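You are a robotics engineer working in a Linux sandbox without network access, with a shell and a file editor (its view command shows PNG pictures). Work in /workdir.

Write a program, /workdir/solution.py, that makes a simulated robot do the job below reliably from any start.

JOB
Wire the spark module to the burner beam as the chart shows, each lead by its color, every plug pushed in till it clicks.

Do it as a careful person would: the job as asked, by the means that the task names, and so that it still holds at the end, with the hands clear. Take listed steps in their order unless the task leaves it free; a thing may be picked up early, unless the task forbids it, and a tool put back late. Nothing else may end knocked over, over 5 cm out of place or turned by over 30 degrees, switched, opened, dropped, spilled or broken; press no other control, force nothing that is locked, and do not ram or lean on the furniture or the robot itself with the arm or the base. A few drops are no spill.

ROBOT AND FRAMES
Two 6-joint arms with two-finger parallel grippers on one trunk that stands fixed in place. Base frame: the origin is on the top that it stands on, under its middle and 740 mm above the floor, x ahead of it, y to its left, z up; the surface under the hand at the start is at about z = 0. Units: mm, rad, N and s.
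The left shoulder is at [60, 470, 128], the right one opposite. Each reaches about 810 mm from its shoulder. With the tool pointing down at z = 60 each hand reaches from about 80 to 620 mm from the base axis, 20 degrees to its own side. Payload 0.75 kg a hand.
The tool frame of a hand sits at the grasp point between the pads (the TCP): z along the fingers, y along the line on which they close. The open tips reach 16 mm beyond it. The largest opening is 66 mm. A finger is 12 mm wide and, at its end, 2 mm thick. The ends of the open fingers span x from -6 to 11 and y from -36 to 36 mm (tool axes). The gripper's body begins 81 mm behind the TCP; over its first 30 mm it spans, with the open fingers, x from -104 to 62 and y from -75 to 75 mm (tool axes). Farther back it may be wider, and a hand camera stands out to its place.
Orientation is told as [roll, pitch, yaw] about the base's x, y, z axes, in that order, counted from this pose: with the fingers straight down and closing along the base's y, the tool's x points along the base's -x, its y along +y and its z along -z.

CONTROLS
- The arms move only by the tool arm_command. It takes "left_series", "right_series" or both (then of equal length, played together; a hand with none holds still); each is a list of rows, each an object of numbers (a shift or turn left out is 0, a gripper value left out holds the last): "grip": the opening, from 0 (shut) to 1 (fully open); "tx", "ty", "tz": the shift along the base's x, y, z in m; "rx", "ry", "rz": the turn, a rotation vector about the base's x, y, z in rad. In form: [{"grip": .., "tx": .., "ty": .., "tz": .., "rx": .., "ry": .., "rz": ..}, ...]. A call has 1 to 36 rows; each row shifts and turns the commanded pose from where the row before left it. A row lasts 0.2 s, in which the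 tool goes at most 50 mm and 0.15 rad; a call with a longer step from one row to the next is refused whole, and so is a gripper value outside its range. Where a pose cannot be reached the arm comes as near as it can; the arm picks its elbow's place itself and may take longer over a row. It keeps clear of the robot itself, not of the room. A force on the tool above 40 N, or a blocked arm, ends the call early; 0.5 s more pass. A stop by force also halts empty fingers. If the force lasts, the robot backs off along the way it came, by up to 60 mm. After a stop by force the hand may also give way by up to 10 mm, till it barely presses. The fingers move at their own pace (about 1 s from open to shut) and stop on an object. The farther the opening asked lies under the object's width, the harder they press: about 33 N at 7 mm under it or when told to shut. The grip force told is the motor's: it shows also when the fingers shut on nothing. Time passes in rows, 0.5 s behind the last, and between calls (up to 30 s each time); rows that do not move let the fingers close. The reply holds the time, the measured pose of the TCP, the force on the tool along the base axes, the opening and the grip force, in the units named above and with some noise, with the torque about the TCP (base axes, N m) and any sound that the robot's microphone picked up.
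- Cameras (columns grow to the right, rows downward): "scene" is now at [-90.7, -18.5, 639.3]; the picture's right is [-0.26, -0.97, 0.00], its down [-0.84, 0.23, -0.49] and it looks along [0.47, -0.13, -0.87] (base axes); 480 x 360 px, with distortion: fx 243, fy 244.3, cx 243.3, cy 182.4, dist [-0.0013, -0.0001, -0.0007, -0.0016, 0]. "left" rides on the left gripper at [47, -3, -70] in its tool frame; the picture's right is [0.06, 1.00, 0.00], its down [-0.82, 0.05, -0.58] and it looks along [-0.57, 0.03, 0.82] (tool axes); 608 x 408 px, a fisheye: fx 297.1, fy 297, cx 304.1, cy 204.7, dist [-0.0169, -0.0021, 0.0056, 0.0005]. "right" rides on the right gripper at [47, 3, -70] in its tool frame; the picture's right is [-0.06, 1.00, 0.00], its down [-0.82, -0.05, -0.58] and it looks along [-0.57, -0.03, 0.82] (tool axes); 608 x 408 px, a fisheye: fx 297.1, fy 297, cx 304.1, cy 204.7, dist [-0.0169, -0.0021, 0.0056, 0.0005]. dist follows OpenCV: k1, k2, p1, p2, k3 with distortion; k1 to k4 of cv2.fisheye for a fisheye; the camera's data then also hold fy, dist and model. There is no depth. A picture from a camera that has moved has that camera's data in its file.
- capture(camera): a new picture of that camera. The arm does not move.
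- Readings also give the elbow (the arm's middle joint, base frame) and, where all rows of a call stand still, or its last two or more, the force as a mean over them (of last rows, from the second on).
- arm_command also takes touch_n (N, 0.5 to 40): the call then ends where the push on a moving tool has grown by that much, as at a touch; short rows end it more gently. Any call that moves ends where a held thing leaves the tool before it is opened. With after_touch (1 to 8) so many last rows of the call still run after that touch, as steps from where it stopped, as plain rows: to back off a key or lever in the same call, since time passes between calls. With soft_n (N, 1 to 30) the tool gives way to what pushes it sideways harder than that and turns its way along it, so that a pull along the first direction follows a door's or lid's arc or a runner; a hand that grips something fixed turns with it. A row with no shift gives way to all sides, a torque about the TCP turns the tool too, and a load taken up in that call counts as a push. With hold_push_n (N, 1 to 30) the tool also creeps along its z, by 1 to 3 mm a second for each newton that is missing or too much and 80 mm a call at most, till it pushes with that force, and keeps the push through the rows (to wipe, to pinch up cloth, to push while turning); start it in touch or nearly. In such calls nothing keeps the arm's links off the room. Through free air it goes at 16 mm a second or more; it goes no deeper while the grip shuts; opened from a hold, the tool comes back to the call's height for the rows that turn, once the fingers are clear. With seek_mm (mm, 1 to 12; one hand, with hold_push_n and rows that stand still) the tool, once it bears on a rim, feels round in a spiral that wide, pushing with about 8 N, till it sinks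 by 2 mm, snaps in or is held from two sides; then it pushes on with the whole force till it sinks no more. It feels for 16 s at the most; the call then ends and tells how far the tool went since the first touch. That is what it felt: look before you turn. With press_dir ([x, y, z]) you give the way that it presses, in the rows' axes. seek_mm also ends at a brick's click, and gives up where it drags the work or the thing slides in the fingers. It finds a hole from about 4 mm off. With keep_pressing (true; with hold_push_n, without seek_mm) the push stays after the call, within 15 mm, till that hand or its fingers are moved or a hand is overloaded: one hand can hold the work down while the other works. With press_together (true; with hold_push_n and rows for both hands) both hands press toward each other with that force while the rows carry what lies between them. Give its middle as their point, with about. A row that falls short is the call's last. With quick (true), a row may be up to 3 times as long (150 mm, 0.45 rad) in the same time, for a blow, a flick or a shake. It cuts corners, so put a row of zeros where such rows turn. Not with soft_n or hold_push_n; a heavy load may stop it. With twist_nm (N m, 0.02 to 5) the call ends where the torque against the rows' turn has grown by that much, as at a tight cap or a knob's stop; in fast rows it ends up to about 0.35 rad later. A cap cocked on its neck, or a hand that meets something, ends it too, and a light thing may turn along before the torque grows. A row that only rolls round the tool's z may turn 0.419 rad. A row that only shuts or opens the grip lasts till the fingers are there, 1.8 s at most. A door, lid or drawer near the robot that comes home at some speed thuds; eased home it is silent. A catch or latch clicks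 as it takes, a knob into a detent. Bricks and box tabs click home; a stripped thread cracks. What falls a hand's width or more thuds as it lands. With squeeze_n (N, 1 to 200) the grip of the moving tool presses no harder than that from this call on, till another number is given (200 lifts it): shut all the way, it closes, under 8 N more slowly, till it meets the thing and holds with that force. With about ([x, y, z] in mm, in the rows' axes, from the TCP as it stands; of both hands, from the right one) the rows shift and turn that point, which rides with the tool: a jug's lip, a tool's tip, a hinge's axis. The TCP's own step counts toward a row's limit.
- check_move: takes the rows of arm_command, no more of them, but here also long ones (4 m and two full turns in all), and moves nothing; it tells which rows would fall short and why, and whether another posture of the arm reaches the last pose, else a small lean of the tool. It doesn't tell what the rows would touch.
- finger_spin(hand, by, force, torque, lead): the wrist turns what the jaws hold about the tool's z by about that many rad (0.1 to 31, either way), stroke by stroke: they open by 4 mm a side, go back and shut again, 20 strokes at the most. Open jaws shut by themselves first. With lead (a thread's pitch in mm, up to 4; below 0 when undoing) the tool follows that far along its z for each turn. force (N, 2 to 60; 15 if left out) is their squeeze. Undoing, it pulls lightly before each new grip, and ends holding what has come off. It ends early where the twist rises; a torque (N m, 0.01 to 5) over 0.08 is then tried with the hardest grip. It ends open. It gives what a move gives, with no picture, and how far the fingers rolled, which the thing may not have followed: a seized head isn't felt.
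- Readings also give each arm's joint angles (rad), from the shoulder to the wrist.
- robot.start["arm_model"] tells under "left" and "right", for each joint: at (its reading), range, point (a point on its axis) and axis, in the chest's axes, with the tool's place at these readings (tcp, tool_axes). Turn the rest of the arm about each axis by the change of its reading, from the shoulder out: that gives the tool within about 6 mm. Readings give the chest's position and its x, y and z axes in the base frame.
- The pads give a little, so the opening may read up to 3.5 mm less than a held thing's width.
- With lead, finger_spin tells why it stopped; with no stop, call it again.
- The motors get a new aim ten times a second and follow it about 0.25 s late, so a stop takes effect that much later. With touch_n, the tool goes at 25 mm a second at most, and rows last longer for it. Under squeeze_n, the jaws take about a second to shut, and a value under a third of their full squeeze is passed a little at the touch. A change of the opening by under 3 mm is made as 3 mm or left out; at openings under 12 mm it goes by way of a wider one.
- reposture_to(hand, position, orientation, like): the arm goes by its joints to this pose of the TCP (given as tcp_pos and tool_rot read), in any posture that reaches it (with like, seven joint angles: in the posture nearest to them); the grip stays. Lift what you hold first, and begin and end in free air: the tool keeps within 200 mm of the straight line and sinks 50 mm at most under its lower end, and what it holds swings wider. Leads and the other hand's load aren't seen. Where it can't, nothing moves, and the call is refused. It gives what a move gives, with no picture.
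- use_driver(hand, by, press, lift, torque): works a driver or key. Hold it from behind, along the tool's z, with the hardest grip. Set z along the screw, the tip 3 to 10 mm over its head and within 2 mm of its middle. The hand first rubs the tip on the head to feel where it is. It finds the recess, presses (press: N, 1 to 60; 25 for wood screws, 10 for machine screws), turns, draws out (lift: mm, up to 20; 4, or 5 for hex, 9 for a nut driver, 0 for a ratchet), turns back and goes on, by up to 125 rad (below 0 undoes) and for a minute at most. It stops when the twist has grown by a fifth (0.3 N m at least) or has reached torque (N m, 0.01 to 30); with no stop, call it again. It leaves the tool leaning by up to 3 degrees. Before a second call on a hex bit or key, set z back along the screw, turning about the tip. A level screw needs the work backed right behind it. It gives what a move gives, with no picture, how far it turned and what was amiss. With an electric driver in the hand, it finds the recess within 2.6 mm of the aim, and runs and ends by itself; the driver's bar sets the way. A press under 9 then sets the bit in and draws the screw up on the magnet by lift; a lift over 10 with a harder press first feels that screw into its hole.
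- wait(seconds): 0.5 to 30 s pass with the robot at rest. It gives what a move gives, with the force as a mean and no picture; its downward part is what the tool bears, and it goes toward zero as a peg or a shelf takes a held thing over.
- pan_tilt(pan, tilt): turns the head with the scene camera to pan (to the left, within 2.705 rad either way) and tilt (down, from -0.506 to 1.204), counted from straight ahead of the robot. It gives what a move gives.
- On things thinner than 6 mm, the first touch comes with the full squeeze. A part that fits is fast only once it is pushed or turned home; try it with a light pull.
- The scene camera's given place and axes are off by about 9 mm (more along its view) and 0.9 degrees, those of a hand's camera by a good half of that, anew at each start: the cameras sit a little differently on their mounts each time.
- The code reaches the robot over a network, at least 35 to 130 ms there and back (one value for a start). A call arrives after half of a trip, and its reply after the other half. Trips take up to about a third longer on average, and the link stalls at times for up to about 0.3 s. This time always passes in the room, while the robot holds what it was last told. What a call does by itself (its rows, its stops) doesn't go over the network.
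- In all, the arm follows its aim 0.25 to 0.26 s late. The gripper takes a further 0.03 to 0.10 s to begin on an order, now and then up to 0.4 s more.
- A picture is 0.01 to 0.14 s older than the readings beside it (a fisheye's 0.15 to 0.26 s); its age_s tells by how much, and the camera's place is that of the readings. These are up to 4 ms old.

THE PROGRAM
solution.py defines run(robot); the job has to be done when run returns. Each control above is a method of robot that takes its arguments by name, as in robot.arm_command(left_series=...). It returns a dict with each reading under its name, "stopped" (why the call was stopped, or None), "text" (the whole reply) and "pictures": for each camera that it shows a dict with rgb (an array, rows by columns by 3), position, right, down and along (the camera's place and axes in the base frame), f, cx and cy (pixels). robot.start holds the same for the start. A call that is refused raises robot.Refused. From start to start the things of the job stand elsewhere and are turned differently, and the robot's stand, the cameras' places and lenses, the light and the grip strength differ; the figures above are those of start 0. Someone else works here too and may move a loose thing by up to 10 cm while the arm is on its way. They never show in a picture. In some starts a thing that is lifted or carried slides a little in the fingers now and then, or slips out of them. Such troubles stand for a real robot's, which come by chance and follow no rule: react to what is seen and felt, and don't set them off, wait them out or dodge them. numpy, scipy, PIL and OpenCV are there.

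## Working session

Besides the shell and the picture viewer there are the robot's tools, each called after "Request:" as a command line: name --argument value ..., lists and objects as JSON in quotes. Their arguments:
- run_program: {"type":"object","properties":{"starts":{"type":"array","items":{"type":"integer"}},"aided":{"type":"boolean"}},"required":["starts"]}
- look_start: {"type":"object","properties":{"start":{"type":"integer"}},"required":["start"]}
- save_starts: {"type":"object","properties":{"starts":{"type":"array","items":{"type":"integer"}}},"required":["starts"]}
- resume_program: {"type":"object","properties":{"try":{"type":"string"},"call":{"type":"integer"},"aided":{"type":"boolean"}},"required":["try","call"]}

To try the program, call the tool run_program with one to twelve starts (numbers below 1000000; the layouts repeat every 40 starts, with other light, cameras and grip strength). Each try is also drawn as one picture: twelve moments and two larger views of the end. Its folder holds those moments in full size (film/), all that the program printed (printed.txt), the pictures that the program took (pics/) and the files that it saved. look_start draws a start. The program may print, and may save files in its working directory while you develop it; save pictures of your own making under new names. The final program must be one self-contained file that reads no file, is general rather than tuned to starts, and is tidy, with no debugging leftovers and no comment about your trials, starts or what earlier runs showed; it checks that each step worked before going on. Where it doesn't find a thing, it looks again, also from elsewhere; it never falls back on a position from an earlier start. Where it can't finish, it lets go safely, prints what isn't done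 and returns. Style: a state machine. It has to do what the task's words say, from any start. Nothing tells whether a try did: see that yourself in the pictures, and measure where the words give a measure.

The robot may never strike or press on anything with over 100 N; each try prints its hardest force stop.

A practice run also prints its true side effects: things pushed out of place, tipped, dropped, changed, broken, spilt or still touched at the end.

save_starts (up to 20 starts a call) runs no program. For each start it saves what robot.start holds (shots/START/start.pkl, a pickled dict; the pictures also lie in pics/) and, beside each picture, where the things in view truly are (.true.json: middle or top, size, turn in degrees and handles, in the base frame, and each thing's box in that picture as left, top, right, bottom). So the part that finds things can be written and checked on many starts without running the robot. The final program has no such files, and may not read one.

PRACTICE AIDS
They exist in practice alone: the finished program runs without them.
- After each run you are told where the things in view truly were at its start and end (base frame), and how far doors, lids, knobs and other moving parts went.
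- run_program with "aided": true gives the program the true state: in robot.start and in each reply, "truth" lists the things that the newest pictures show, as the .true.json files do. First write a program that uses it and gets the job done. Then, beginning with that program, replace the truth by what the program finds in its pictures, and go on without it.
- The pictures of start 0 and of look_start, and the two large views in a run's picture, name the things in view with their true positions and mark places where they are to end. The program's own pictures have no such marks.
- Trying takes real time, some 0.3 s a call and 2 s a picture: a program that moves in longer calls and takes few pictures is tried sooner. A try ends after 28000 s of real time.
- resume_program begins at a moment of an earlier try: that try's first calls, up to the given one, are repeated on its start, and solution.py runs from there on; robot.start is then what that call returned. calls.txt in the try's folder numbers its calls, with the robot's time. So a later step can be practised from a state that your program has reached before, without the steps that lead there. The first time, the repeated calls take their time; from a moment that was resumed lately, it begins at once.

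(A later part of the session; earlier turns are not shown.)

```bash
cd /workdir; wc -l src/*; cat src/p5*
```

```text
   63 src/p0_head.py
  213 src/p1_geometry.py
  290 src/p2_marks.py
  365 src/p3_leads.py
  246 src/p4_arm.py
  778 src/p5_job.py
 1955 total


# ---------------------------------------------------------------- the job

State = Enum('State', 'FIND_BEAM CALIBRATE READ_CHART CHOOSE LOCATE SURVEY SHIFT PLAN UNCOVER REACH GRASP '
                      'DRAW_OUT LAY_DOWN ALIGN PUSH RELEASE CHECK RESEAT INSPECT RECOVER FINISH')
Grip = namedtuple('Grip', 'arm pitch flipped')
End = namedtuple('End', 'plug socket other side')
Errand = namedtuple('Errand', 'grip plug target socket')
Pinch = namedtuple('Pinch', 'grip spot step')
Haul = namedtuple('Haul', 'pinch path target')

GRIP_ALONG, GRIP_DEPTH = 2.5, BARREL_RADIUS - 0.7
HELD_WIDTHS, PINCHED_WIDTHS = (9.0, 14.0), (0.8, 4.5)
HANGING_HEIGHT = 252.0
STANCES = [(pitch, False) for pitch in (0, 0.3, 0.4, 0.5, 0.6, 0.7)] + [(0, True), (0.3, True)]
SEARCH_SPOTS = [np.array([x, y, 0.0]) for x in (-70, -200, -320) for y in (-440, -220, 0, 220, 440)]
ERRANDS_PER_LEAD, MOST_SETBACKS = 40, 80

# Where the pin is aimed at each attempt, and the forces that are tried in turn while it sticks.
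PROBES = np.array([0 * UP, 0 * UP, 1.3 * UP, -1.3 * UP, 1.3 * LEFT, -1.3 * LEFT, 2.5 * UP, -2.5 * UP])
PUSH_FORCES, HOMING_FORCE = (11.0, 17.0, 23.0, 0.0, 23.0), 10.0

# How deep a pin is once it has found its hole and once it meets the catch;
# how far a plug may stand out before the catch, behind the catch and at home.
ENTRY_DEPTH, CATCH_DEPTH = 4.5, 7.0
CATCH_GAP, CAUGHT_GAP, HOME_GAP = 4.5, 2.5, 0.6


def grip_pose(grip, along=GRIP_ALONG):
    return grasp_pose(grip.pitch, along, GRIP_DEPTH, grip.flipped)


def pinch_pose(grip):
    return grasp_pose(grip.pitch, 0, CABLE_RADIUS + 1.2, grip.flipped)


def hemmed_in(end):
    """Whether a plug lies right beside the cable of its lead's other end."""
    along, across = carry(inv(end.other), end.plug[:3, 3])[:2]
    return -70 < along < -15 and abs(across) < 22


def cheapest(options, what):
    """The choice out of (cost, choice) pairs that costs least."""
    cost, choice = min(options, key=lambda option: option[0], default=(np.inf, None))
    if cost == np.inf:
        raise Trouble(f'there is no {what}')
    return choice


def raised(pose, height):
    return shifted(pose, height * UP)


def levelled(pose, most=0.0):
    """The pose with its rise held to the most that is given."""
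    rise = np.arcsin(pose[2, 0])
    return pose @ frame(axes=turn(LEFT * (rise - np.clip(rise, -most, most))))


class Job:
    """The state machine: each state is a method that does its step, checks it and names the next state."""

    def __init__(self, robot):
        self.robot = robot
        self.arms = [Arm(robot, side) for side in SIDES]
        self.grips = [Grip(arm, pitch, flipped) for arm in self.arms for pitch, flipped in STANCES]
        self.arm = None
        self.chart = {}
        self.seated, self.clicked, self.unchecked, self.inspected = set(), set(), [], False
        self.sightings = {colour: [] for colour in COLOURS}
        self.under, self.missed = {}, []
        self.attempts = Counter()
        self.colour = self.errand = self.haul = self.plug = None
        self.held = self.first_hold = self.reference = None
        self.fouled = False
        self.probe = self.tries = self.setbacks = 0

    def run(self):
        state = State.FIND_BEAM
        while state:
            self.attempts[state] += 1
            try:
                state = getattr(self, state.name.lower())()
            except (Trouble, ValueError, self.robot.Refused) as trouble:
                print(f'{state.name}: {trouble}')
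                state = State.RECOVER

    # ------------------------------------------------------------ shared steps

    def park(self, arm):
        arm.fly(arm.station(310, 390, 230))

    def use(self, arm):
        """Make this the working arm; the other one gets out of its way."""
        if self.arm not in (None, arm):
            self.park(self.arm)
        self.arm = arm

    def look_from(self, poses):
        """A view from the easiest of the hand poses, the earlier ones and the working arm preferred."""
        options = [(arm.effort([pose]) + 0.15 * rank + 0.35 * (arm is not self.arm), arm, pose)
                   for rank, pose in enumerate(poses) for arm in self.arms]
        cost, arm, pose = min(options, key=lambda option: option[0])
        if cost == np.inf:
            return None
        self.use(arm)
        arm.fly(pose, opening=FULL_OPENING)
        return arm.look(self.seated)

    def overlook(self, spot, height=180.0):
        """A view from above that shows the table round the spot between the fingers."""
        def pose(pitch, roll):
            back = (height + 70) * np.tan(pitch + 0.3) - 47 * np.cos(pitch) - 70 * np.sin(pitch)
            axes = hand_axes(pitch=pitch, roll=roll)
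            return frame([min(spot[0] - back, -65), spot[1] - height * np.sin(roll), height * np.cos(roll)], axes)

        return self.look_from([pose(pitch, roll) for pitch in (0, -0.3) for roll in (0, 0.3, -0.3)])

    def open_sockets(self, colour):
        return [socket for socket in self.chart[colour] if socket not in self.seated]

    def sockets_from_left(self):
        return sorted(self.chart[self.colour], key=lambda socket: -socket.place[1])

    def holding(self):
        return self.held is not None and HELD_WIDTHS[0] < self.arm.opening < HELD_WIDTHS[1]

    def pinching(self):
        return PINCHED_WIDTHS[0] < self.arm.opening < PINCHED_WIDTHS[1]

    def efforts(self, plug, grips, stretch=EASY_STRETCH):
        """For each grip that can hold a plug in this pose, how awkward that is."""
        costs = {}
        for grip in grips:
            pose = plug @ grip_pose(grip)
            cost = grip.arm.effort([pose, shifted(pose, [-25, 0, 50])], self.seated, stretch)
            if cost < np.inf:
                costs[grip] = cost ** 2 + abs(grip.pitch - 0.5) + 0.5 * grip.flipped
        return costs

    # ------------------------------------------------------------ getting to know the place

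    def find_beam(self):
        """Find the module roughly with the head's camera, turning the head if it is not in view."""
        place = None if self.attempts[State.RECOVER] else find_button(View(self.robot.start['pictures']['scene']))
        for pan, tilt in ((0.0, 1.0), (0.4, 0.9), (-0.4, 0.9), (0.0, 0.6)):
            if place is None:
                for arm in self.arms:
                    self.park(arm)
                self.robot.pan_tilt(pan=pan, tilt=tilt)
                place = find_button(View(self.robot.capture(camera='scene')['pictures']['scene']))
        if place is None:
            print('The spark module is nowhere to be seen.')
            return State.FINISH
        for arm in self.arms:
            arm.locator = Locator(arm.chain, place - BUTTON)
            self.park(arm)
        return State.CALIBRATE

    def calibrate(self):
        """Each hand learns how its camera sits and where the sockets are, and takes note of the plugs."""
        seen = {colour: [] for colour in COLOURS}
        for arm in self.arms:
            self.use(arm)
            self.find_mount(arm)
            good = 0
            for x, y, z, pitch in ((-170, 130, 190, 0.3), (-120, 200, 115, 0.45), (-130, 110, 115, 0.2),
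                                   (-260, 130, 180, 0.0), (-220, 300, 180, 0.0), (-130, 300, 180, 0.0)):
                pose = frame([x, y * arm.sign, z], hand_axes(pitch=pitch))
                if arm.effort([pose]) < np.inf:
                    arm.fly(pose, opening=FULL_OPENING)
                    view = arm.look()
                    good += len(view.marks) >= 5
                    for colour in COLOURS if good and z > 150 else ():
                        seen[colour] = pooled(seen[colour], find_plugs(view, colour))
            if not good:
                raise Trouble(f'the {arm.side} camera does not make out the sockets')
        self.sightings = {colour: [pose for quality, pose in seen[colour][:2] if quality > 0.65] for colour in COLOURS}
        return State.READ_CHART

    def find_mount(self, arm):
        fits = []
        for x, out in ((230, 250), (230, 150), (280, 450)):
            arm.fly(arm.station(x, out, 120, -0.1), opening=FULL_OPENING)
            views, widths = [], []
            for opening in (FULL_OPENING, 28.0):
                arm.grip(opening)
                views.append(arm.picture())
                widths.append(arm.opening)
            fits.append(fit_mount(arm.side, views, widths))
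            if fits[-1][1] > 0.75:
                break
        arm.locator.mount = max(fits, key=lambda fit: fit[1])[0]

    def read_chart(self):
        for x, z, pitch in ((-210, 165, 0.5), (-240, 185, 0.5), (-190, 210, 0.55), (-270, 160, 0.6), (-230, 230, 0.4)):
            view = self.look_from([frame([x, y, z], hand_axes(np.arctan2(-y, CHART_MIDDLE[0] - x), pitch))
                                   for y in (0, 50, -50)])
            self.chart = view and read_chart(view) or {}
            if self.chart:
                return State.CHOOSE
        raise Trouble('the chart cannot be read')

    # ------------------------------------------------------------ choosing what to move

    def choose(self):
        """Leads that lie on top come first; of these, those in the middle whose loops will cover least."""
        def rank(colour):
            places = np.array([socket.place for socket in self.chart[colour]])
            span = np.ptp(places[:, 1])
            bend = places.mean(0) - (U_LENGTH + 30 - 0.4 * span) * AHEAD
            room = min((np.linalg.norm(self.middle(loose) - bend) for loose in waiting
                        if loose != colour and len(self.sightings[loose]) == 2), default=np.inf)
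            aside = abs(np.mean([plug[1, 3] for plug in self.sightings[colour]] or [500]))
            return (self.attempts[colour] // 8, self.buried(colour), colour != self.colour,
                    aside - span + 5 * max(120 - room, 0))

        self.setbacks = 0
        if self.unchecked:
            return State.CHECK
        waiting = [colour for colour in self.chart
                   if self.open_sockets(colour) and self.attempts[colour] < ERRANDS_PER_LEAD]
        if not waiting:
            return State.INSPECT
        colour = min(waiting, key=rank)
        if colour != self.colour:
            self.colour, self.tries = colour, 0
        self.attempts[self.colour] += 1
        return State.LOCATE

    def middle(self, colour):
        return np.mean([carry(plug, -U_LENGTH * AHEAD) for plug in self.sightings[colour]], 0)

    def buried(self, colour):
        """Whether a lead has to wait for a loose one on top of it; of two interwoven leads, neither waits."""
        return any(self.open_sockets(other) and colour not in self.under.get(other, ())
                   for other in self.under.get(colour, ()))

    def locate(self):
        """Find the lead's loose plugs: first where they were last seen, then all over the table."""
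        wanted = len(self.open_sockets(self.colour))
        hints = self.sightings[self.colour]
        places = [plug[:3, 3] for plug in hints]
        middle = np.mean(places or [socket.place for socket in self.chart[self.colour]], 0)
        spots = [middle] + places * (len(places) > 1)
        spots += sorted(SEARCH_SPOTS, key=lambda spot: np.linalg.norm(spot - middle))
        found = []
        for count, view in enumerate(filter(None, map(self.overlook, spots))):
            found = pooled(found, [(quality + 0.2 * any(distance(pose, hint) < 8 for hint in hints), pose)
                                   for quality, pose in find_plugs(view, self.colour)])
            if sum(quality > 0.75 for quality, _ in found) >= (wanted if count < 4 else 1):
                break
        self.sightings[self.colour] = [pose for _, pose in found[:wanted]]
        if not found:
            self.attempts[self.colour] += 5
            self.unchecked += self.open_sockets(self.colour)
            self.seated.update(self.unchecked)
            raise Trouble(f'no loose {self.colour} plug is to be seen')
        return State.SURVEY if wanted == 2 else State.PLAN

    def survey(self):
        """See what lies across a loose lead: plugged in from under another one, it would link with that."""
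        colour, sightings = self.colour, self.sightings[self.colour]
        view = self.overlook(np.mean([carry(plug, -90 * AHEAD) for plug in sightings], 0), 220.0)
        if view is None:
            return State.PLAN
        plugs = [self.spot_plug(view, plug, otherwise=plug) for plug in sightings]
        courses = [trace_cable(view, colour, plug) for plug in plugs]
        over = {other for plug, course in zip(plugs, courses) for other in lying_across(view, colour, plug, course)}
        self.under[colour] = () if colour in self.under else over
        if self.buried(colour):
            return State.CHOOSE
        shifts_allowed = 5 if over else self.tries // 8 + (not all(map(self.direct, self.ends())))
        if self.attempts[colour, State.SHIFT] >= shifts_allowed:
            return State.PLAN
        self.attempts[colour, State.SHIFT] += 1
        pinches = [pinch for course in courses for pinch in self.pinches(view, course, MIDDLE_STEP, 20, HANGING_HEIGHT)]
        self.haul = cheapest(self.hauls(pinches, plugs), f'way to shift the {colour} lead')
        return State.SHIFT

    def ends(self):
        """The lead's loose ends with their sockets, so paired and ordered that its cable does not cross itself."""
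        plugs = [levelled(plug) for plug in self.sightings[self.colour]]
        sockets = self.sockets_from_left()
        if len(plugs) == 1:
            socket = min(self.open_sockets(self.colour), key=lambda socket: distance(plugs[0], home(socket)))
            other = sockets[socket == sockets[0]]
            return [End(plugs[0], socket, home(other), np.sign(socket.place[1] - other.place[1]))]
        forward = plugs[0][:3, 0] + plugs[1][:3, 0] + 0.5 * AHEAD
        left, right = sorted(plugs, key=lambda plug: -np.cross(forward, plug[:3, 3])[2])
        ends = [End(left, sockets[0], right, 1), End(right, sockets[1], left, -1)]
        return sorted(ends, key=lambda end: (hemmed_in(end), end.side * (end.other[1, 3] - end.socket.place[1])))

    def plan(self):
        """Plug the next end in if one arm can take it there; otherwise lay it where the other arm can."""
        ends = self.ends()
        end = ends[self.tries // 4 % len(ends)]
        self.tries += 1
        taking = self.efforts(end.plug, self.grips)
        self.plug = end.plug
        if not taking or self.tries % 7 == 0:
            return State.UNCOVER
        self.errand = cheapest(self.direct(end) or self.relays(end, taking), 'spot to hand the plug over')
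        return State.REACH

    def direct(self, end):
        """Errands that take a plug straight to its socket."""
        putting = self.ways_in(end.socket)
< truncated lines 318-483 >
...in find_plugs(view, self.colour)
                if distance(pose, expected) < 25 and abs(wrap(yaw_of(pose) - yaw_of(expected))) < 0.5]
        plug = cheapest(near, 'plug') if near else refit_plug(view, self.colour, expected, LYING_DOUBT, (9, 9))
        return otherwise if plug is None else plug

    def sightings_besides(self, plug):
        return sorted(self.sightings[self.colour], key=lambda other: distance(other, plug))[1:]

    def reach(self):
        """Look at the plug from close above and bring the open fingers down round it."""
        grip = self.errand.grip
        self.use(grip.arm)
        self.arm.fly(raised(self.errand.plug @ grip_pose(grip), 55), opening=44.0)
        view = self.arm.look(self.seated)
        self.plug = self.spot_plug(view, self.errand.plug)
        if self.plug is None:
            raise Trouble(f'the {self.colour} plug is no longer where it was')
        places, self.fouled = self.finger_places(view), pin_fouled(view, self.colour, self.plug)
        view = places and self.descend(*places[(self.tries - 1) // 2 % len(places)], LYING_DOUBT)
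        if view and between_pads(view, self.colour) < 0.1 + 0.1 * self.tries:
            return State.GRASP
        return State.UNCOVER

    def finger_places(self, view):
        """Where along the barrel nothing lies over or beside it, the freest first, each with an opening."""
        plug, foreign = levelled(self.plug, 0.25), view.colours.foreign(self.colour)
        if share_of(view, foreign, plug, (-12, 14), (-4, 4), [5]) > 0.03 + 0.02 * self.tries:
            return []
        clutter = view.colours.clutter() & ~plug_patch(view, self.plug, 1.5)
        places = []
        for along in (GRIP_ALONG, -1.5, -5.5):
            pads = along - 6, along + 8
            over = share_of(view, foreign, plug, pads, (-4, 4), [5])
            for opening in (27.0, 21.0):
                beside = max(share_of(view, clutter, plug, pads, (7 * side, (opening / 2 + 4) * side), [-4, 2])
                             for side in (1, -1))
                if over < 0.15 and beside < 0.04 + 0.06 * self.tries:
                    places.append((2 * beside + (27 - opening) / 150 + (GRIP_ALONG - along) / 80, along, opening))
        return [place[1:] for place in sorted(places)]

    def descend(self, along, opening, doubt):
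        """Lower the fingers round the plug, looking again at each step; gives the view once they are there."""
        arm, grasp = self.arm, grip_pose(self.errand.grip, along)
        if arm.collides(levelled(self.plug, 0.25) @ grasp, self.seated - {self.errand.socket}):
            return None
        for height, blocked in ((17, 9), (0, 8), (6, 8), (0, 4.5), (6, 8), (0, 0)):
            arm.move(raised(levelled(self.plug, 0.25) @ grasp, height), pace=12, opening=opening)
            view = arm.look(self.seated)
            plug = refit_plug(view, self.colour, self.plug, doubt, (6, 6))
            if plug is None and height == 6:
                raise Trouble(f'the fingers have pushed the {self.colour} plug aside')
            self.plug = self.plug if plug is None else plug
            miss = difference(grasp, inv(levelled(self.plug, 0.25)) @ arm.pose)[0]
            if not height and -4 < miss[0] < 2 and abs(miss[1]) < opening / 2 - 7.5 and miss[2] < 2.5:
                return view
            if miss[2] - height > blocked:
                break
        return None

    def grasp(self):
        """Shut the fingers; their opening tells whether they hold the plug's barrel and nothing else."""
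        arm, reseating = self.arm, self.errand.socket in self.seated
        between = inv(arm.pose) @ self.plug
        forward = unit(between[:3, 0] * [1, 0, 1])
        across = LEFT * np.sign(between[1, 1])
        self.held = frame(between[:3, 3] * [1, 0, 1], np.c_[forward, across, np.cross(forward, across)])
        self.first_hold = self.reference = self.held
        self.probe, self.inspected = 0, False
        arm.shut()
        if not self.holding():
            self.held = None
            if reseating or self.tries % 2:
                raise Trouble(f'the fingers have not closed on the {self.colour} plug alone')
            return State.UNCOVER
        self.tries = 0
        if reseating:
            self.seated.remove(self.errand.socket)
            return State.PUSH
        self.sightings[self.colour] = self.sightings_besides(self.plug)
        return State.DRAW_OUT

    def draw_out(self):
        """Draw the plug back from under a cable that its pin would otherwise take along."""
        back = shifted(self.arm.pose, 4 * UP - 35 * heading(yaw_of(self.plug)))
        if self.fouled and self.arm.effort([back], self.seated) < np.inf:
            self.arm.move(back, pace=8)
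        if not self.holding():
            raise Trouble(f'the {self.colour} plug has slipped out of the fingers')
        return State.ALIGN if self.errand.socket else State.LAY_DOWN

    def check_hold(self):
        """Look where the plug sits in the fingers by now."""
        arm = self.arm
        if not self.holding():
            raise Trouble(f'the {self.colour} plug has slipped out of the fingers')
        view = arm.look(self.seated, self.held)
        plug = refit_held(view, self.colour, arm.pose @ self.reference)
        if plug is not None:
            self.held = inv(arm.pose) @ plug
        elif self.probe > 2:
            raise Trouble(f'the {self.colour} plug is not to be made out in the fingers')
        shift, rotation = difference(self.reference, self.held)
        if np.linalg.norm(shift) > 1.5 or np.linalg.norm(rotation) > 0.08:
            self.reference = self.held
        return view

    def set_down(self, spot):
        arm = self.arm
        pose = spot @ inv(self.held)
        self.sightings[self.colour].append(spot)
        arm.fly(raised(pose, 45))
        arm.move(raised(pose, 1.5), pace=12)
        arm.grip(24.0)
        self.held = None
        arm.move(raised(pose, 50), pace=15)

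    def lay_down(self):
        self.set_down(self.errand.target)
        return State.CHOOSE

    # ------------------------------------------------------------ plugging in

    def pin_offset(self):
        """Where the pin's tip is, counted from the mouth of its socket."""
        return carry(self.arm.pose @ self.held, PIN_TIP) - self.errand.socket.place

    def pin_at(self, depth):
        """The hand's pose that puts the pin's tip so deep into the socket, or before it if negative."""
        return shifted(self.errand.target, (depth - PIN_LENGTH) * AHEAD + PROBES[self.probe]) @ inv(self.held)

    def align(self):
        """Bring the pin up to its hole; the last stretch always runs forward, so that friction acts alike."""
        arm = self.arm
        if not self.probe:
            arm.fly(raised(self.pin_at(-40), 6))
            self.check_hold()
        guided = self.probe
        for depth in ((-14, -4) * 4)[bool(self.probe):]:
            shift, rotation = difference(self.first_hold, self.held)
            if np.linalg.norm(shift) > 7 or np.linalg.norm(rotation) > 0.25:
                raise Trouble(f'the {self.colour} plug has shifted too far in the fingers')
            run_up = [self.pin_at(depth - 7)] * int(self.pin_offset()[0] > depth - 4)
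            arm.move(*run_up, self.pin_at(depth), pace=8)
            guided = self.check_hold().marks or guided
            if guided and depth > -5 and np.linalg.norm((self.pin_offset() - PROBES[self.probe])[1:]) < 1.6:
                return State.PUSH
        raise Trouble(f'the {self.colour} plug does not line up with its socket')

    def push(self):
        """Push in short steps till the plug clicks and goes no deeper; push hard only with the pin in its hole."""
        arm, socket = self.arm, self.errand.socket
        forces, relief = list(PUSH_FORCES), np.zeros(3)
        depth, eye = max(self.pin_offset()[0], -1), (arm.pose @ arm.locator.mount)[:3, 3]
        for step in range(20):
            try:
                arm.move(shifted(self.pin_at(depth + 2), relief) if forces[0] else arm.pose, pace=3, push=forces[0])
            except Trouble:
                if socket in self.clicked or (self.pin_offset()[0] > ENTRY_DEPTH and not arm.clicked):
                    return State.RELEASE
                if not arm.clicked:
                    raise
            before, depth = depth, self.pin_offset()[0]
            if arm.clicked:
                self.clicked.add(socket)
                forces = [HOMING_FORCE]
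            elif socket in self.clicked and depth < before + 1:
                break
            elif step and socket not in self.clicked and depth < before + (0.7 if depth < CATCH_DEPTH else 1.5):
                if depth < CATCH_DEPTH or len(forces) < len(PUSH_FORCES):
                    self.check_hold()
                    depth = self.pin_offset()[0]
                askew = (self.pin_offset() - PROBES[self.probe]) * [0, 1, 1]
                relief = np.clip(relief - askew * (np.abs(askew) > 1.1), -2.5, 2.5)
                forces.pop(0)
                if depth < ENTRY_DEPTH or not forces:
                    break
        if socket in self.clicked:
            return State.RELEASE
        if depth > CATCH_DEPTH + 0.5:
            raise Trouble(f'the {self.colour} plug does not click')
        return self.draw_back(depth, eye)

    def draw_back(self, depth, eye):
        """Back off for the next attempt; a pin that has met the rim tells how far it is from the camera."""
        arm = self.arm
        if depth < ENTRY_DEPTH:
            sight = unit(carry(arm.pose @ self.held, PIN_TIP) - eye)
            shift = -0.6 * np.clip(depth - 0.5, -3, 3) * sight / sight[0]
            self.held = self.reference = shifted(self.held, arm.pose[:3, :3].T @ shift)
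        arm.move(shifted(arm.pose, -(max(depth, 0) + 9) * AHEAD), pace=6)
        self.probe += 1
        if self.probe == len(PROBES):
            raise Trouble(f'the {self.colour} plug does not go in')
        self.check_hold()
        return State.ALIGN

    def release(self):
        arm, socket = self.arm, self.errand.socket
        arm.move(arm.pose)
        arm.grip(23.0)
        self.held = None
        self.seated.add(socket)
        self.unchecked.append(socket)
        arm.move(shifted(arm.pose, [-4, 0, 22]), shifted(arm.pose, [-15, 0, 45]), pace=12)
        return State.CHECK

    def check(self):
        """Look whether a plug is home; one that stands out of its socket is to be pushed again."""
        socket = self.unchecked.pop()
        colour = next(colour for colour, sockets in self.chart.items() if socket in sockets)
        gap = self.protrusion(socket, colour)
        if gap < (CAUGHT_GAP if socket in self.clicked and self.attempts[socket] > 1 else HOME_GAP):
            return State.CHOOSE
        if gap > CAUGHT_GAP:
            self.clicked.discard(socket)
        self.colour = colour
        self.attempts[socket] += 1
        if gap == np.inf or self.attempts[socket] > 6:
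            self.seated.remove(socket)
            self.attempts[colour] += ERRANDS_PER_LEAD * (gap < np.inf)
            raise Trouble(f'the {colour} plug is not home in {socket.part} socket {socket.label}')
        self.errand = cheapest([(cost, Errand(grip, shifted(target, -gap * AHEAD), target, socket))
                                for grip, (cost, target) in self.ways_in(socket).items()], 'way to the socket')
        return State.RESEAT

    def protrusion(self, socket, colour):
        """How far a socket's plug stands out from home; infinite if the hole is empty."""
        for height, pitches in ((50, (0.4, 0.6)), (80, (0.25, 0.5))):
            view = self.look_from([raised(home(socket) @ grasp_pose(pitch, -20, GRIP_DEPTH), height)
                                   for pitch in pitches])
            plug = view and refit_plug(view, colour, home(socket), SEATED_DOUBT, (12, 1.5))
            if view and match(view, HOLES[socket], 2.5)[0] > 0.8:
                return np.inf
            if plug is not None:
                return home(socket)[0, 3] - plug[0, 3]
        return 0.0 if socket in self.clicked else CATCH_GAP

    def reseat(self):
        """Take hold of a plug again that stands out of its socket."""
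        self.use(self.errand.grip.arm)
        self.plug, self.inspected = self.errand.plug, False
        self.arm.fly(raised(self.plug @ grip_pose(self.errand.grip), 45), opening=23.0)
        if not self.descend(GRIP_ALONG, 23.0, SEATED_DOUBT):
            raise Trouble(f'the fingers do not get down round the {self.colour} plug')
        return State.GRASP

    # ------------------------------------------------------------ ending and setbacks

    def inspect(self):
        """Look once more at every plug, since later work may have pulled on it."""
        if self.inspected:
            return State.FINISH
        self.inspected = True
        self.unchecked = sorted(self.seated, key=lambda socket: self.arm.sign * socket.place[1])
        return State.CHOOSE

    def recover(self):
        """Lay down what the hand holds, open it and rise; then take the job up again."""
        if self.attempts[State.RECOVER] > (MOST_SETBACKS if self.chart else 3):
            return State.FINISH
        self.setbacks += 1
        if self.setbacks > 3:
            self.held = None
        self.let_go()
        return State.CHOOSE if self.chart else State.FIND_BEAM

    def let_go(self):
        """Put a held plug or cable down on the table, open the fingers and rise."""
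        arm = self.arm
        if arm is None:
            return
        if self.held is not None:
            plug = arm.pose @ self.held
            spot = lying((min(plug[0, 3], -130 if self.setbacks < 2 else -50), plug[1, 3]), yaw_of(plug))
            if self.holding():
                arm.move(shifted(arm.pose, -max(plug[0, 3] + 50, 0) * AHEAD), pace=8)
                self.set_down(spot)
                return
            self.sightings[self.colour].append(spot)
            self.held = None
        if self.pinching() and arm.pose[2, 3] > 45 and self.setbacks < 3:
            arm.move(frame([min(arm.pose[0, 3], -150), arm.pose[1, 3], 30], arm.pose[:3, :3]), pace=12)
        arm.grip(max(arm.opening, 24.0))
        arm.move(raised(arm.pose, max(80 - arm.pose[2, 3], 0)), pace=15)

    def finish(self):
        """Take the hands clear and tell what is done and what is not."""
        if self.attempts[State.FINISH] < 4:
            self.let_go()
            for arm in self.arms:
                self.park(arm)
        undone = [f'{colour} to {socket.part} socket {socket.label}'
                  for colour in self.chart for socket in self.open_sockets(colour)]
        if not self.chart:
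            print('Not done: no lead is wired, as the chart has not been read.')
        elif undone:
            print('Not done: ' + ', '.join(undone) + '.')
        else:
            print('All leads are plugged in as the chart shows.')


def run(robot):
    Job(robot).run()
```

```bash
cd /workdir; sed -n 312,490p src/p5_job.py; cp dev/solution_029.py solution.py
```

```text
                for grip, cost in self.efforts(end.plug, putting).items()]

    def ways_in(self, socket):
        """For each grip that can push a plug into the socket, the effort and the plug's pose, rolled to suit."""
        ways, grips = {}, [grip for grip in self.grips if grip.pitch and not grip.flipped]
        for roll in (0, 0.25, -0.25):
            target = home(socket) @ frame(axes=turn(AHEAD * roll))
            for grip, cost in self.efforts(target, grips, FULL_STRETCH).items():
                if cost + abs(roll) < ways.get(grip, (np.inf,))[0]:
                    ways[grip] = (cost + abs(roll), target)
        return ways

    def putters(self, socket):
        ways = self.ways_in(socket)
        return sorted(ways, key=lambda grip: ways[grip][0])[:3]

    def onward(self, spot, putters):
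        """How awkward it will be to take a plug up from the spot, however its cable turns it."""
        return max(min(self.efforts(spot @ frame(axes=turn(UP * swing)), putters).values(), default=np.inf)
                   for swing in (-0.45, 0.45))

    def spots(self, start, yaws, sides):
        """Spots in the middle of the table for plugs that lie so far to the sides, each with its cost."""
        middle = self.arm.station(0, 0, 0)[1, 3]
        view = self.overlook(np.array([-190, middle + np.clip(start[1, 3] - middle, -40, 40), 0]), 200.0)
        if view is None:
            return []
        taken = view.colours.foreign(self.colour) | ~view.colours.table | (view.open == 0)

        def crowding(plug):
            return (8 * share_of(view, taken, plug, (-30, 25), (-20, 20), [2])
                    + 4 * share_of(view, taken, plug, (-60, 45), (-45, 45), [2]))

        spots = [lying((x, middle + y), yaw)
                 for x in range(-290, -60, 20) for y in range(-200, 201, 20) for yaw in yaws]
        return [(sum(crowding(spot @ frame(side * LEFT)) for side in sides)
                 + distance(spot, start) / 300 + 0.3 * abs(yaw_of(spot)), spot) for spot in spots]

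    def relays(self, end, taking):
        """Errands that lay a plug on a free spot from where it can be plugged in."""
        def bending(spot):
            away = spot[:3, 3] - carry(end.other, -150 * AHEAD)
            return (0.4 * abs(wrap(yaw_of(spot) - np.arctan2(away[1], away[0])))
                    + max(70 - end.side * (spot[1, 3] - end.other[1, 3]), 0) / 70)

        spots = [(cost + bending(spot), spot) for cost, spot in self.spots(end.plug, (0, 0.6, -0.6, 1.3, -1.3), [0])
                 if distance(spot, end.plug) > 40 and distance(spot, end.other) < LEAD_REACH]
        putters, takers = self.putters(end.socket), sorted(taking, key=taking.get)[:3]
        options = []
        for cost, spot in sorted(spots, key=lambda option: option[0]):
            cost += self.onward(spot, putters) if len(options) < 60 else np.inf
            if cost < np.inf:
                options += [(cost + taking[grip] + effort, Errand(grip, end.plug, spot, None))
                            for grip, effort in self.efforts(spot, takers).items()]
        return options

    def pinches(self, view, course, liked, leeway, lift, other_half=()):
        """Ways to take a cable near the liked step of its course, clear of other cables, and lift it."""
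        grips = [Grip(arm, pitch, flipped) for arm in self.arms for pitch in (0.2, 0.55) for flipped in (False, True)]
        options = []
        for step, spot in enumerate(course):
            if step and step - liked in range(-leeway, leeway + 1, 2):
                crowding = cables_beside(view, self.colour, spot, (10, 17, 25))
                misses = sum(distance(spot, other) < 20 for other in self.missed)
                room = min((distance(spot, other) for other in other_half), default=np.inf)
                cost = abs(step - liked) / 10 + 3 * misses + 10 * crowding + max(10 - room, 0)
                for grip in grips:
                    pose = spot @ pinch_pose(grip)
                    effort = grip.arm.effort([pose, raised(pose, lift)], self.seated) ** 2
                    options.append((cost + effort + grip.pitch / 2, Pinch(grip, spot, step)))
        return [option for option in options if option[0] < np.inf]

    def hauls(self, pinches, plugs):
        """Ways to carry a lead, hanging from its middle, to a free spot and lay it out there."""
        best = cheapest(pinches, f'hold on the {self.colour} cable')
        front = np.mean([plug[:3, 3] for plug in plugs], 0)
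        lead = lying(front, np.arctan2(*(front - best.spot[:3, 3])[1::-1]))
        height = HANGING_HEIGHT + 5 * abs(best.step - MIDDLE_STEP)
        sides = U_WIDTH / 2, -U_WIDTH / 2
        putters = [self.putters(socket) for socket in self.sockets_from_left()]
        options = []
        for cost, spot in sorted(self.spots(lead, (0, 0.4, -0.4), sides), key=lambda option: option[0]):
            hauls = []
            for pinching, pinch in pinches if spot[0, 3] < -100 and len(options) < 80 else ():
                if pinch.spot is best.spot:
                    pose = pinch.spot @ pinch_pose(pinch.grip)
                    axes = (spot @ inv(lead) @ pose)[:3, :3]
                    path = [raised(pose, height)] + [frame(carry(spot, [x, 0, z]), axes) for x, z in
                                                     ((25, height + 7), (25, U_LENGTH + 30), (-U_LENGTH, 20))]
                    hauls.append((pinching + pinch.grip.arm.effort(path, self.seated) ** 2, Haul(pinch, path, spot)))
            hauls = [haul for haul in hauls if haul[0] < np.inf]
            if hauls:
                cost += sum(min(self.onward(spot @ frame(side * LEFT), grips), 3)
                            for side, grips in zip(sides, putters))
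                options += [(cost + effort, haul) for effort, haul in hauls]
        return options

    # ------------------------------------------------------------ picking up and laying down

    def take_cable(self, pinch):
        """Close the fingers on the cable, and make sure that they hold it and no other."""
        arm = pinch.grip.arm
        self.use(arm)
        arm.fly(raised(pinch.spot @ pinch_pose(pinch.grip), 45), opening=26.0)
        view = arm.look(self.seated)
        spot = refit_cable(view, self.colour, pinch.spot)
        if spot is None:
            raise Trouble(f'the {self.colour} cable is no longer where it was')
        aside = min((0, 3.5, -3.5), key=lambda aside: cables_beside(view, self.colour, spot, (11, 16), aside))
        for height in (4, 2, 0.5, -1):
            arm.move(spot @ frame([0, aside, height]) @ pinch_pose(pinch.grip), pace=12, opening=18.0)
            if height < 4 and arm.bears_down():
                break
        arm.shut()
        if not self.pinching() or not pinched_alone(arm.look(self.seated), self.colour):
            self.missed.append(pinch.spot)
            raise Trouble(f'the fingers have not closed on the {self.colour} cable alone')
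        return arm.pose

    def shift(self):
        """Lift a whole lead out from under the others and lay it where both its plugs are easy to take."""
        self.take_cable(self.haul.pinch)
        self.arm.move(self.haul.path[0], pace=12)
        if not self.pinching():
            raise Trouble(f'the {self.colour} lead has slipped out of the fingers')
        self.sightings[self.colour] = [self.haul.target @ frame(side * U_WIDTH / 2 * LEFT) for side in (1, -1)]
        self.arm.move(*self.haul.path[1:], pace=15)
        self.let_go()
        return State.CHOOSE

    def uncover(self):
        """Draw a plug out by its own cable from under or beside whatever keeps the fingers off it."""
        self.let_go()
        view = self.overlook(carry(self.plug, -40 * AHEAD), 130.0)
        plug = view and self.spot_plug(view, self.plug)
        if plug is None:
            raise Trouble(f'the {self.colour} plug is not to be made out')
        taken = view.colours.foreign(self.colour) | ~view.colours.table | (view.open == 0)
        other_half = [spot for other in self.sightings_besides(plug) for spot in trace_cable(view, self.colour, other)]
        course, liked = trace_cable(view, self.colour, plug), (2, 2, 8, 14)[self.tries % 4]
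        pinch = cheapest(self.pinches(view, course, liked, 12, 45, other_half[:30]), f'hold on the {self.colour} cable')
        pose = pinch.spot @ pinch_pose(pinch.grip)
        shifts = [-length * heading(yaw_of(plug) + aside)
                  for length in (50, 75, 100) for aside in np.linspace(-1.2, 1.2, 7)]
        shift = cheapest([(pinch.grip.arm.effort([shifted(pose, shift)], self.seated) + np.linalg.norm(shift) / 300
                           + 10 * share_of(view, taken, shifted(plug, shift), (-25, 25), (-22, 22), [-4])
                           + self.hindrance(plug, shift), shift)
                          for shift in shifts], f'room for the {self.colour} plug')
        pose = self.take_cable(pinch)
        self.sightings[self.colour] = self.sightings_besides(plug) + [shifted(plug, shift)]
        drawn = shifted(pose, 6 * UP - 35 * plug[:3, 0])
        self.arm.move(drawn, raised(shifted(pose, 0.8 * shift), 25), raised(shifted(pose, shift), 4), pace=12)
        self.let_go()
        return State.CHOOSE

    def hindrance(self, plug, shift):
        """A cost for shifting a plug toward its lead's other end if that is loose, or far from it if it is seated."""
        aways = [other[:3, 3] - plug[:3, 3] for other in self.sightings_besides(plug)]
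        return (sum(shift @ away / (2 * away @ away + 1) for away in aways)
                + sum(max(distance(shifted(plug, shift), home(socket)) - LEAD_REACH, 0) / 10
                      for socket in self.chart[self.colour] if socket in self.seated))

    def spot_plug(self, view, expected, otherwise=None):
        """The plug that this view shows at or near the expected pose."""
        near = [(distance(pose, expected) - 15 * quality, pose) for quality, pose in find_plugs(view, self.colour)
                if distance(pose, expected) < 25 and abs(wrap(yaw_of(pose) - yaw_of(expected))) < 0.5]
        plug = cheapest(near, 'plug') if near else refit_plug(view, self.colour, expected, LYING_DOUBT, (9, 9))
        return otherwise if plug is None else plug

    def sightings_besides(self, plug):
        return sorted(self.sightings[self.colour], key=lambda other: distance(other, plug))[1:]

    def reach(self):
        """Look at the plug from close above and bring the open fingers down round it."""
        grip = self.errand.grip
        self.use(grip.arm)
        self.arm.fly(raised(self.errand.plug @ grip_pose(grip), 55), opening=44.0)
        view = self.arm.look(self.seated)
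        self.plug = self.spot_plug(view, self.errand.plug)
```

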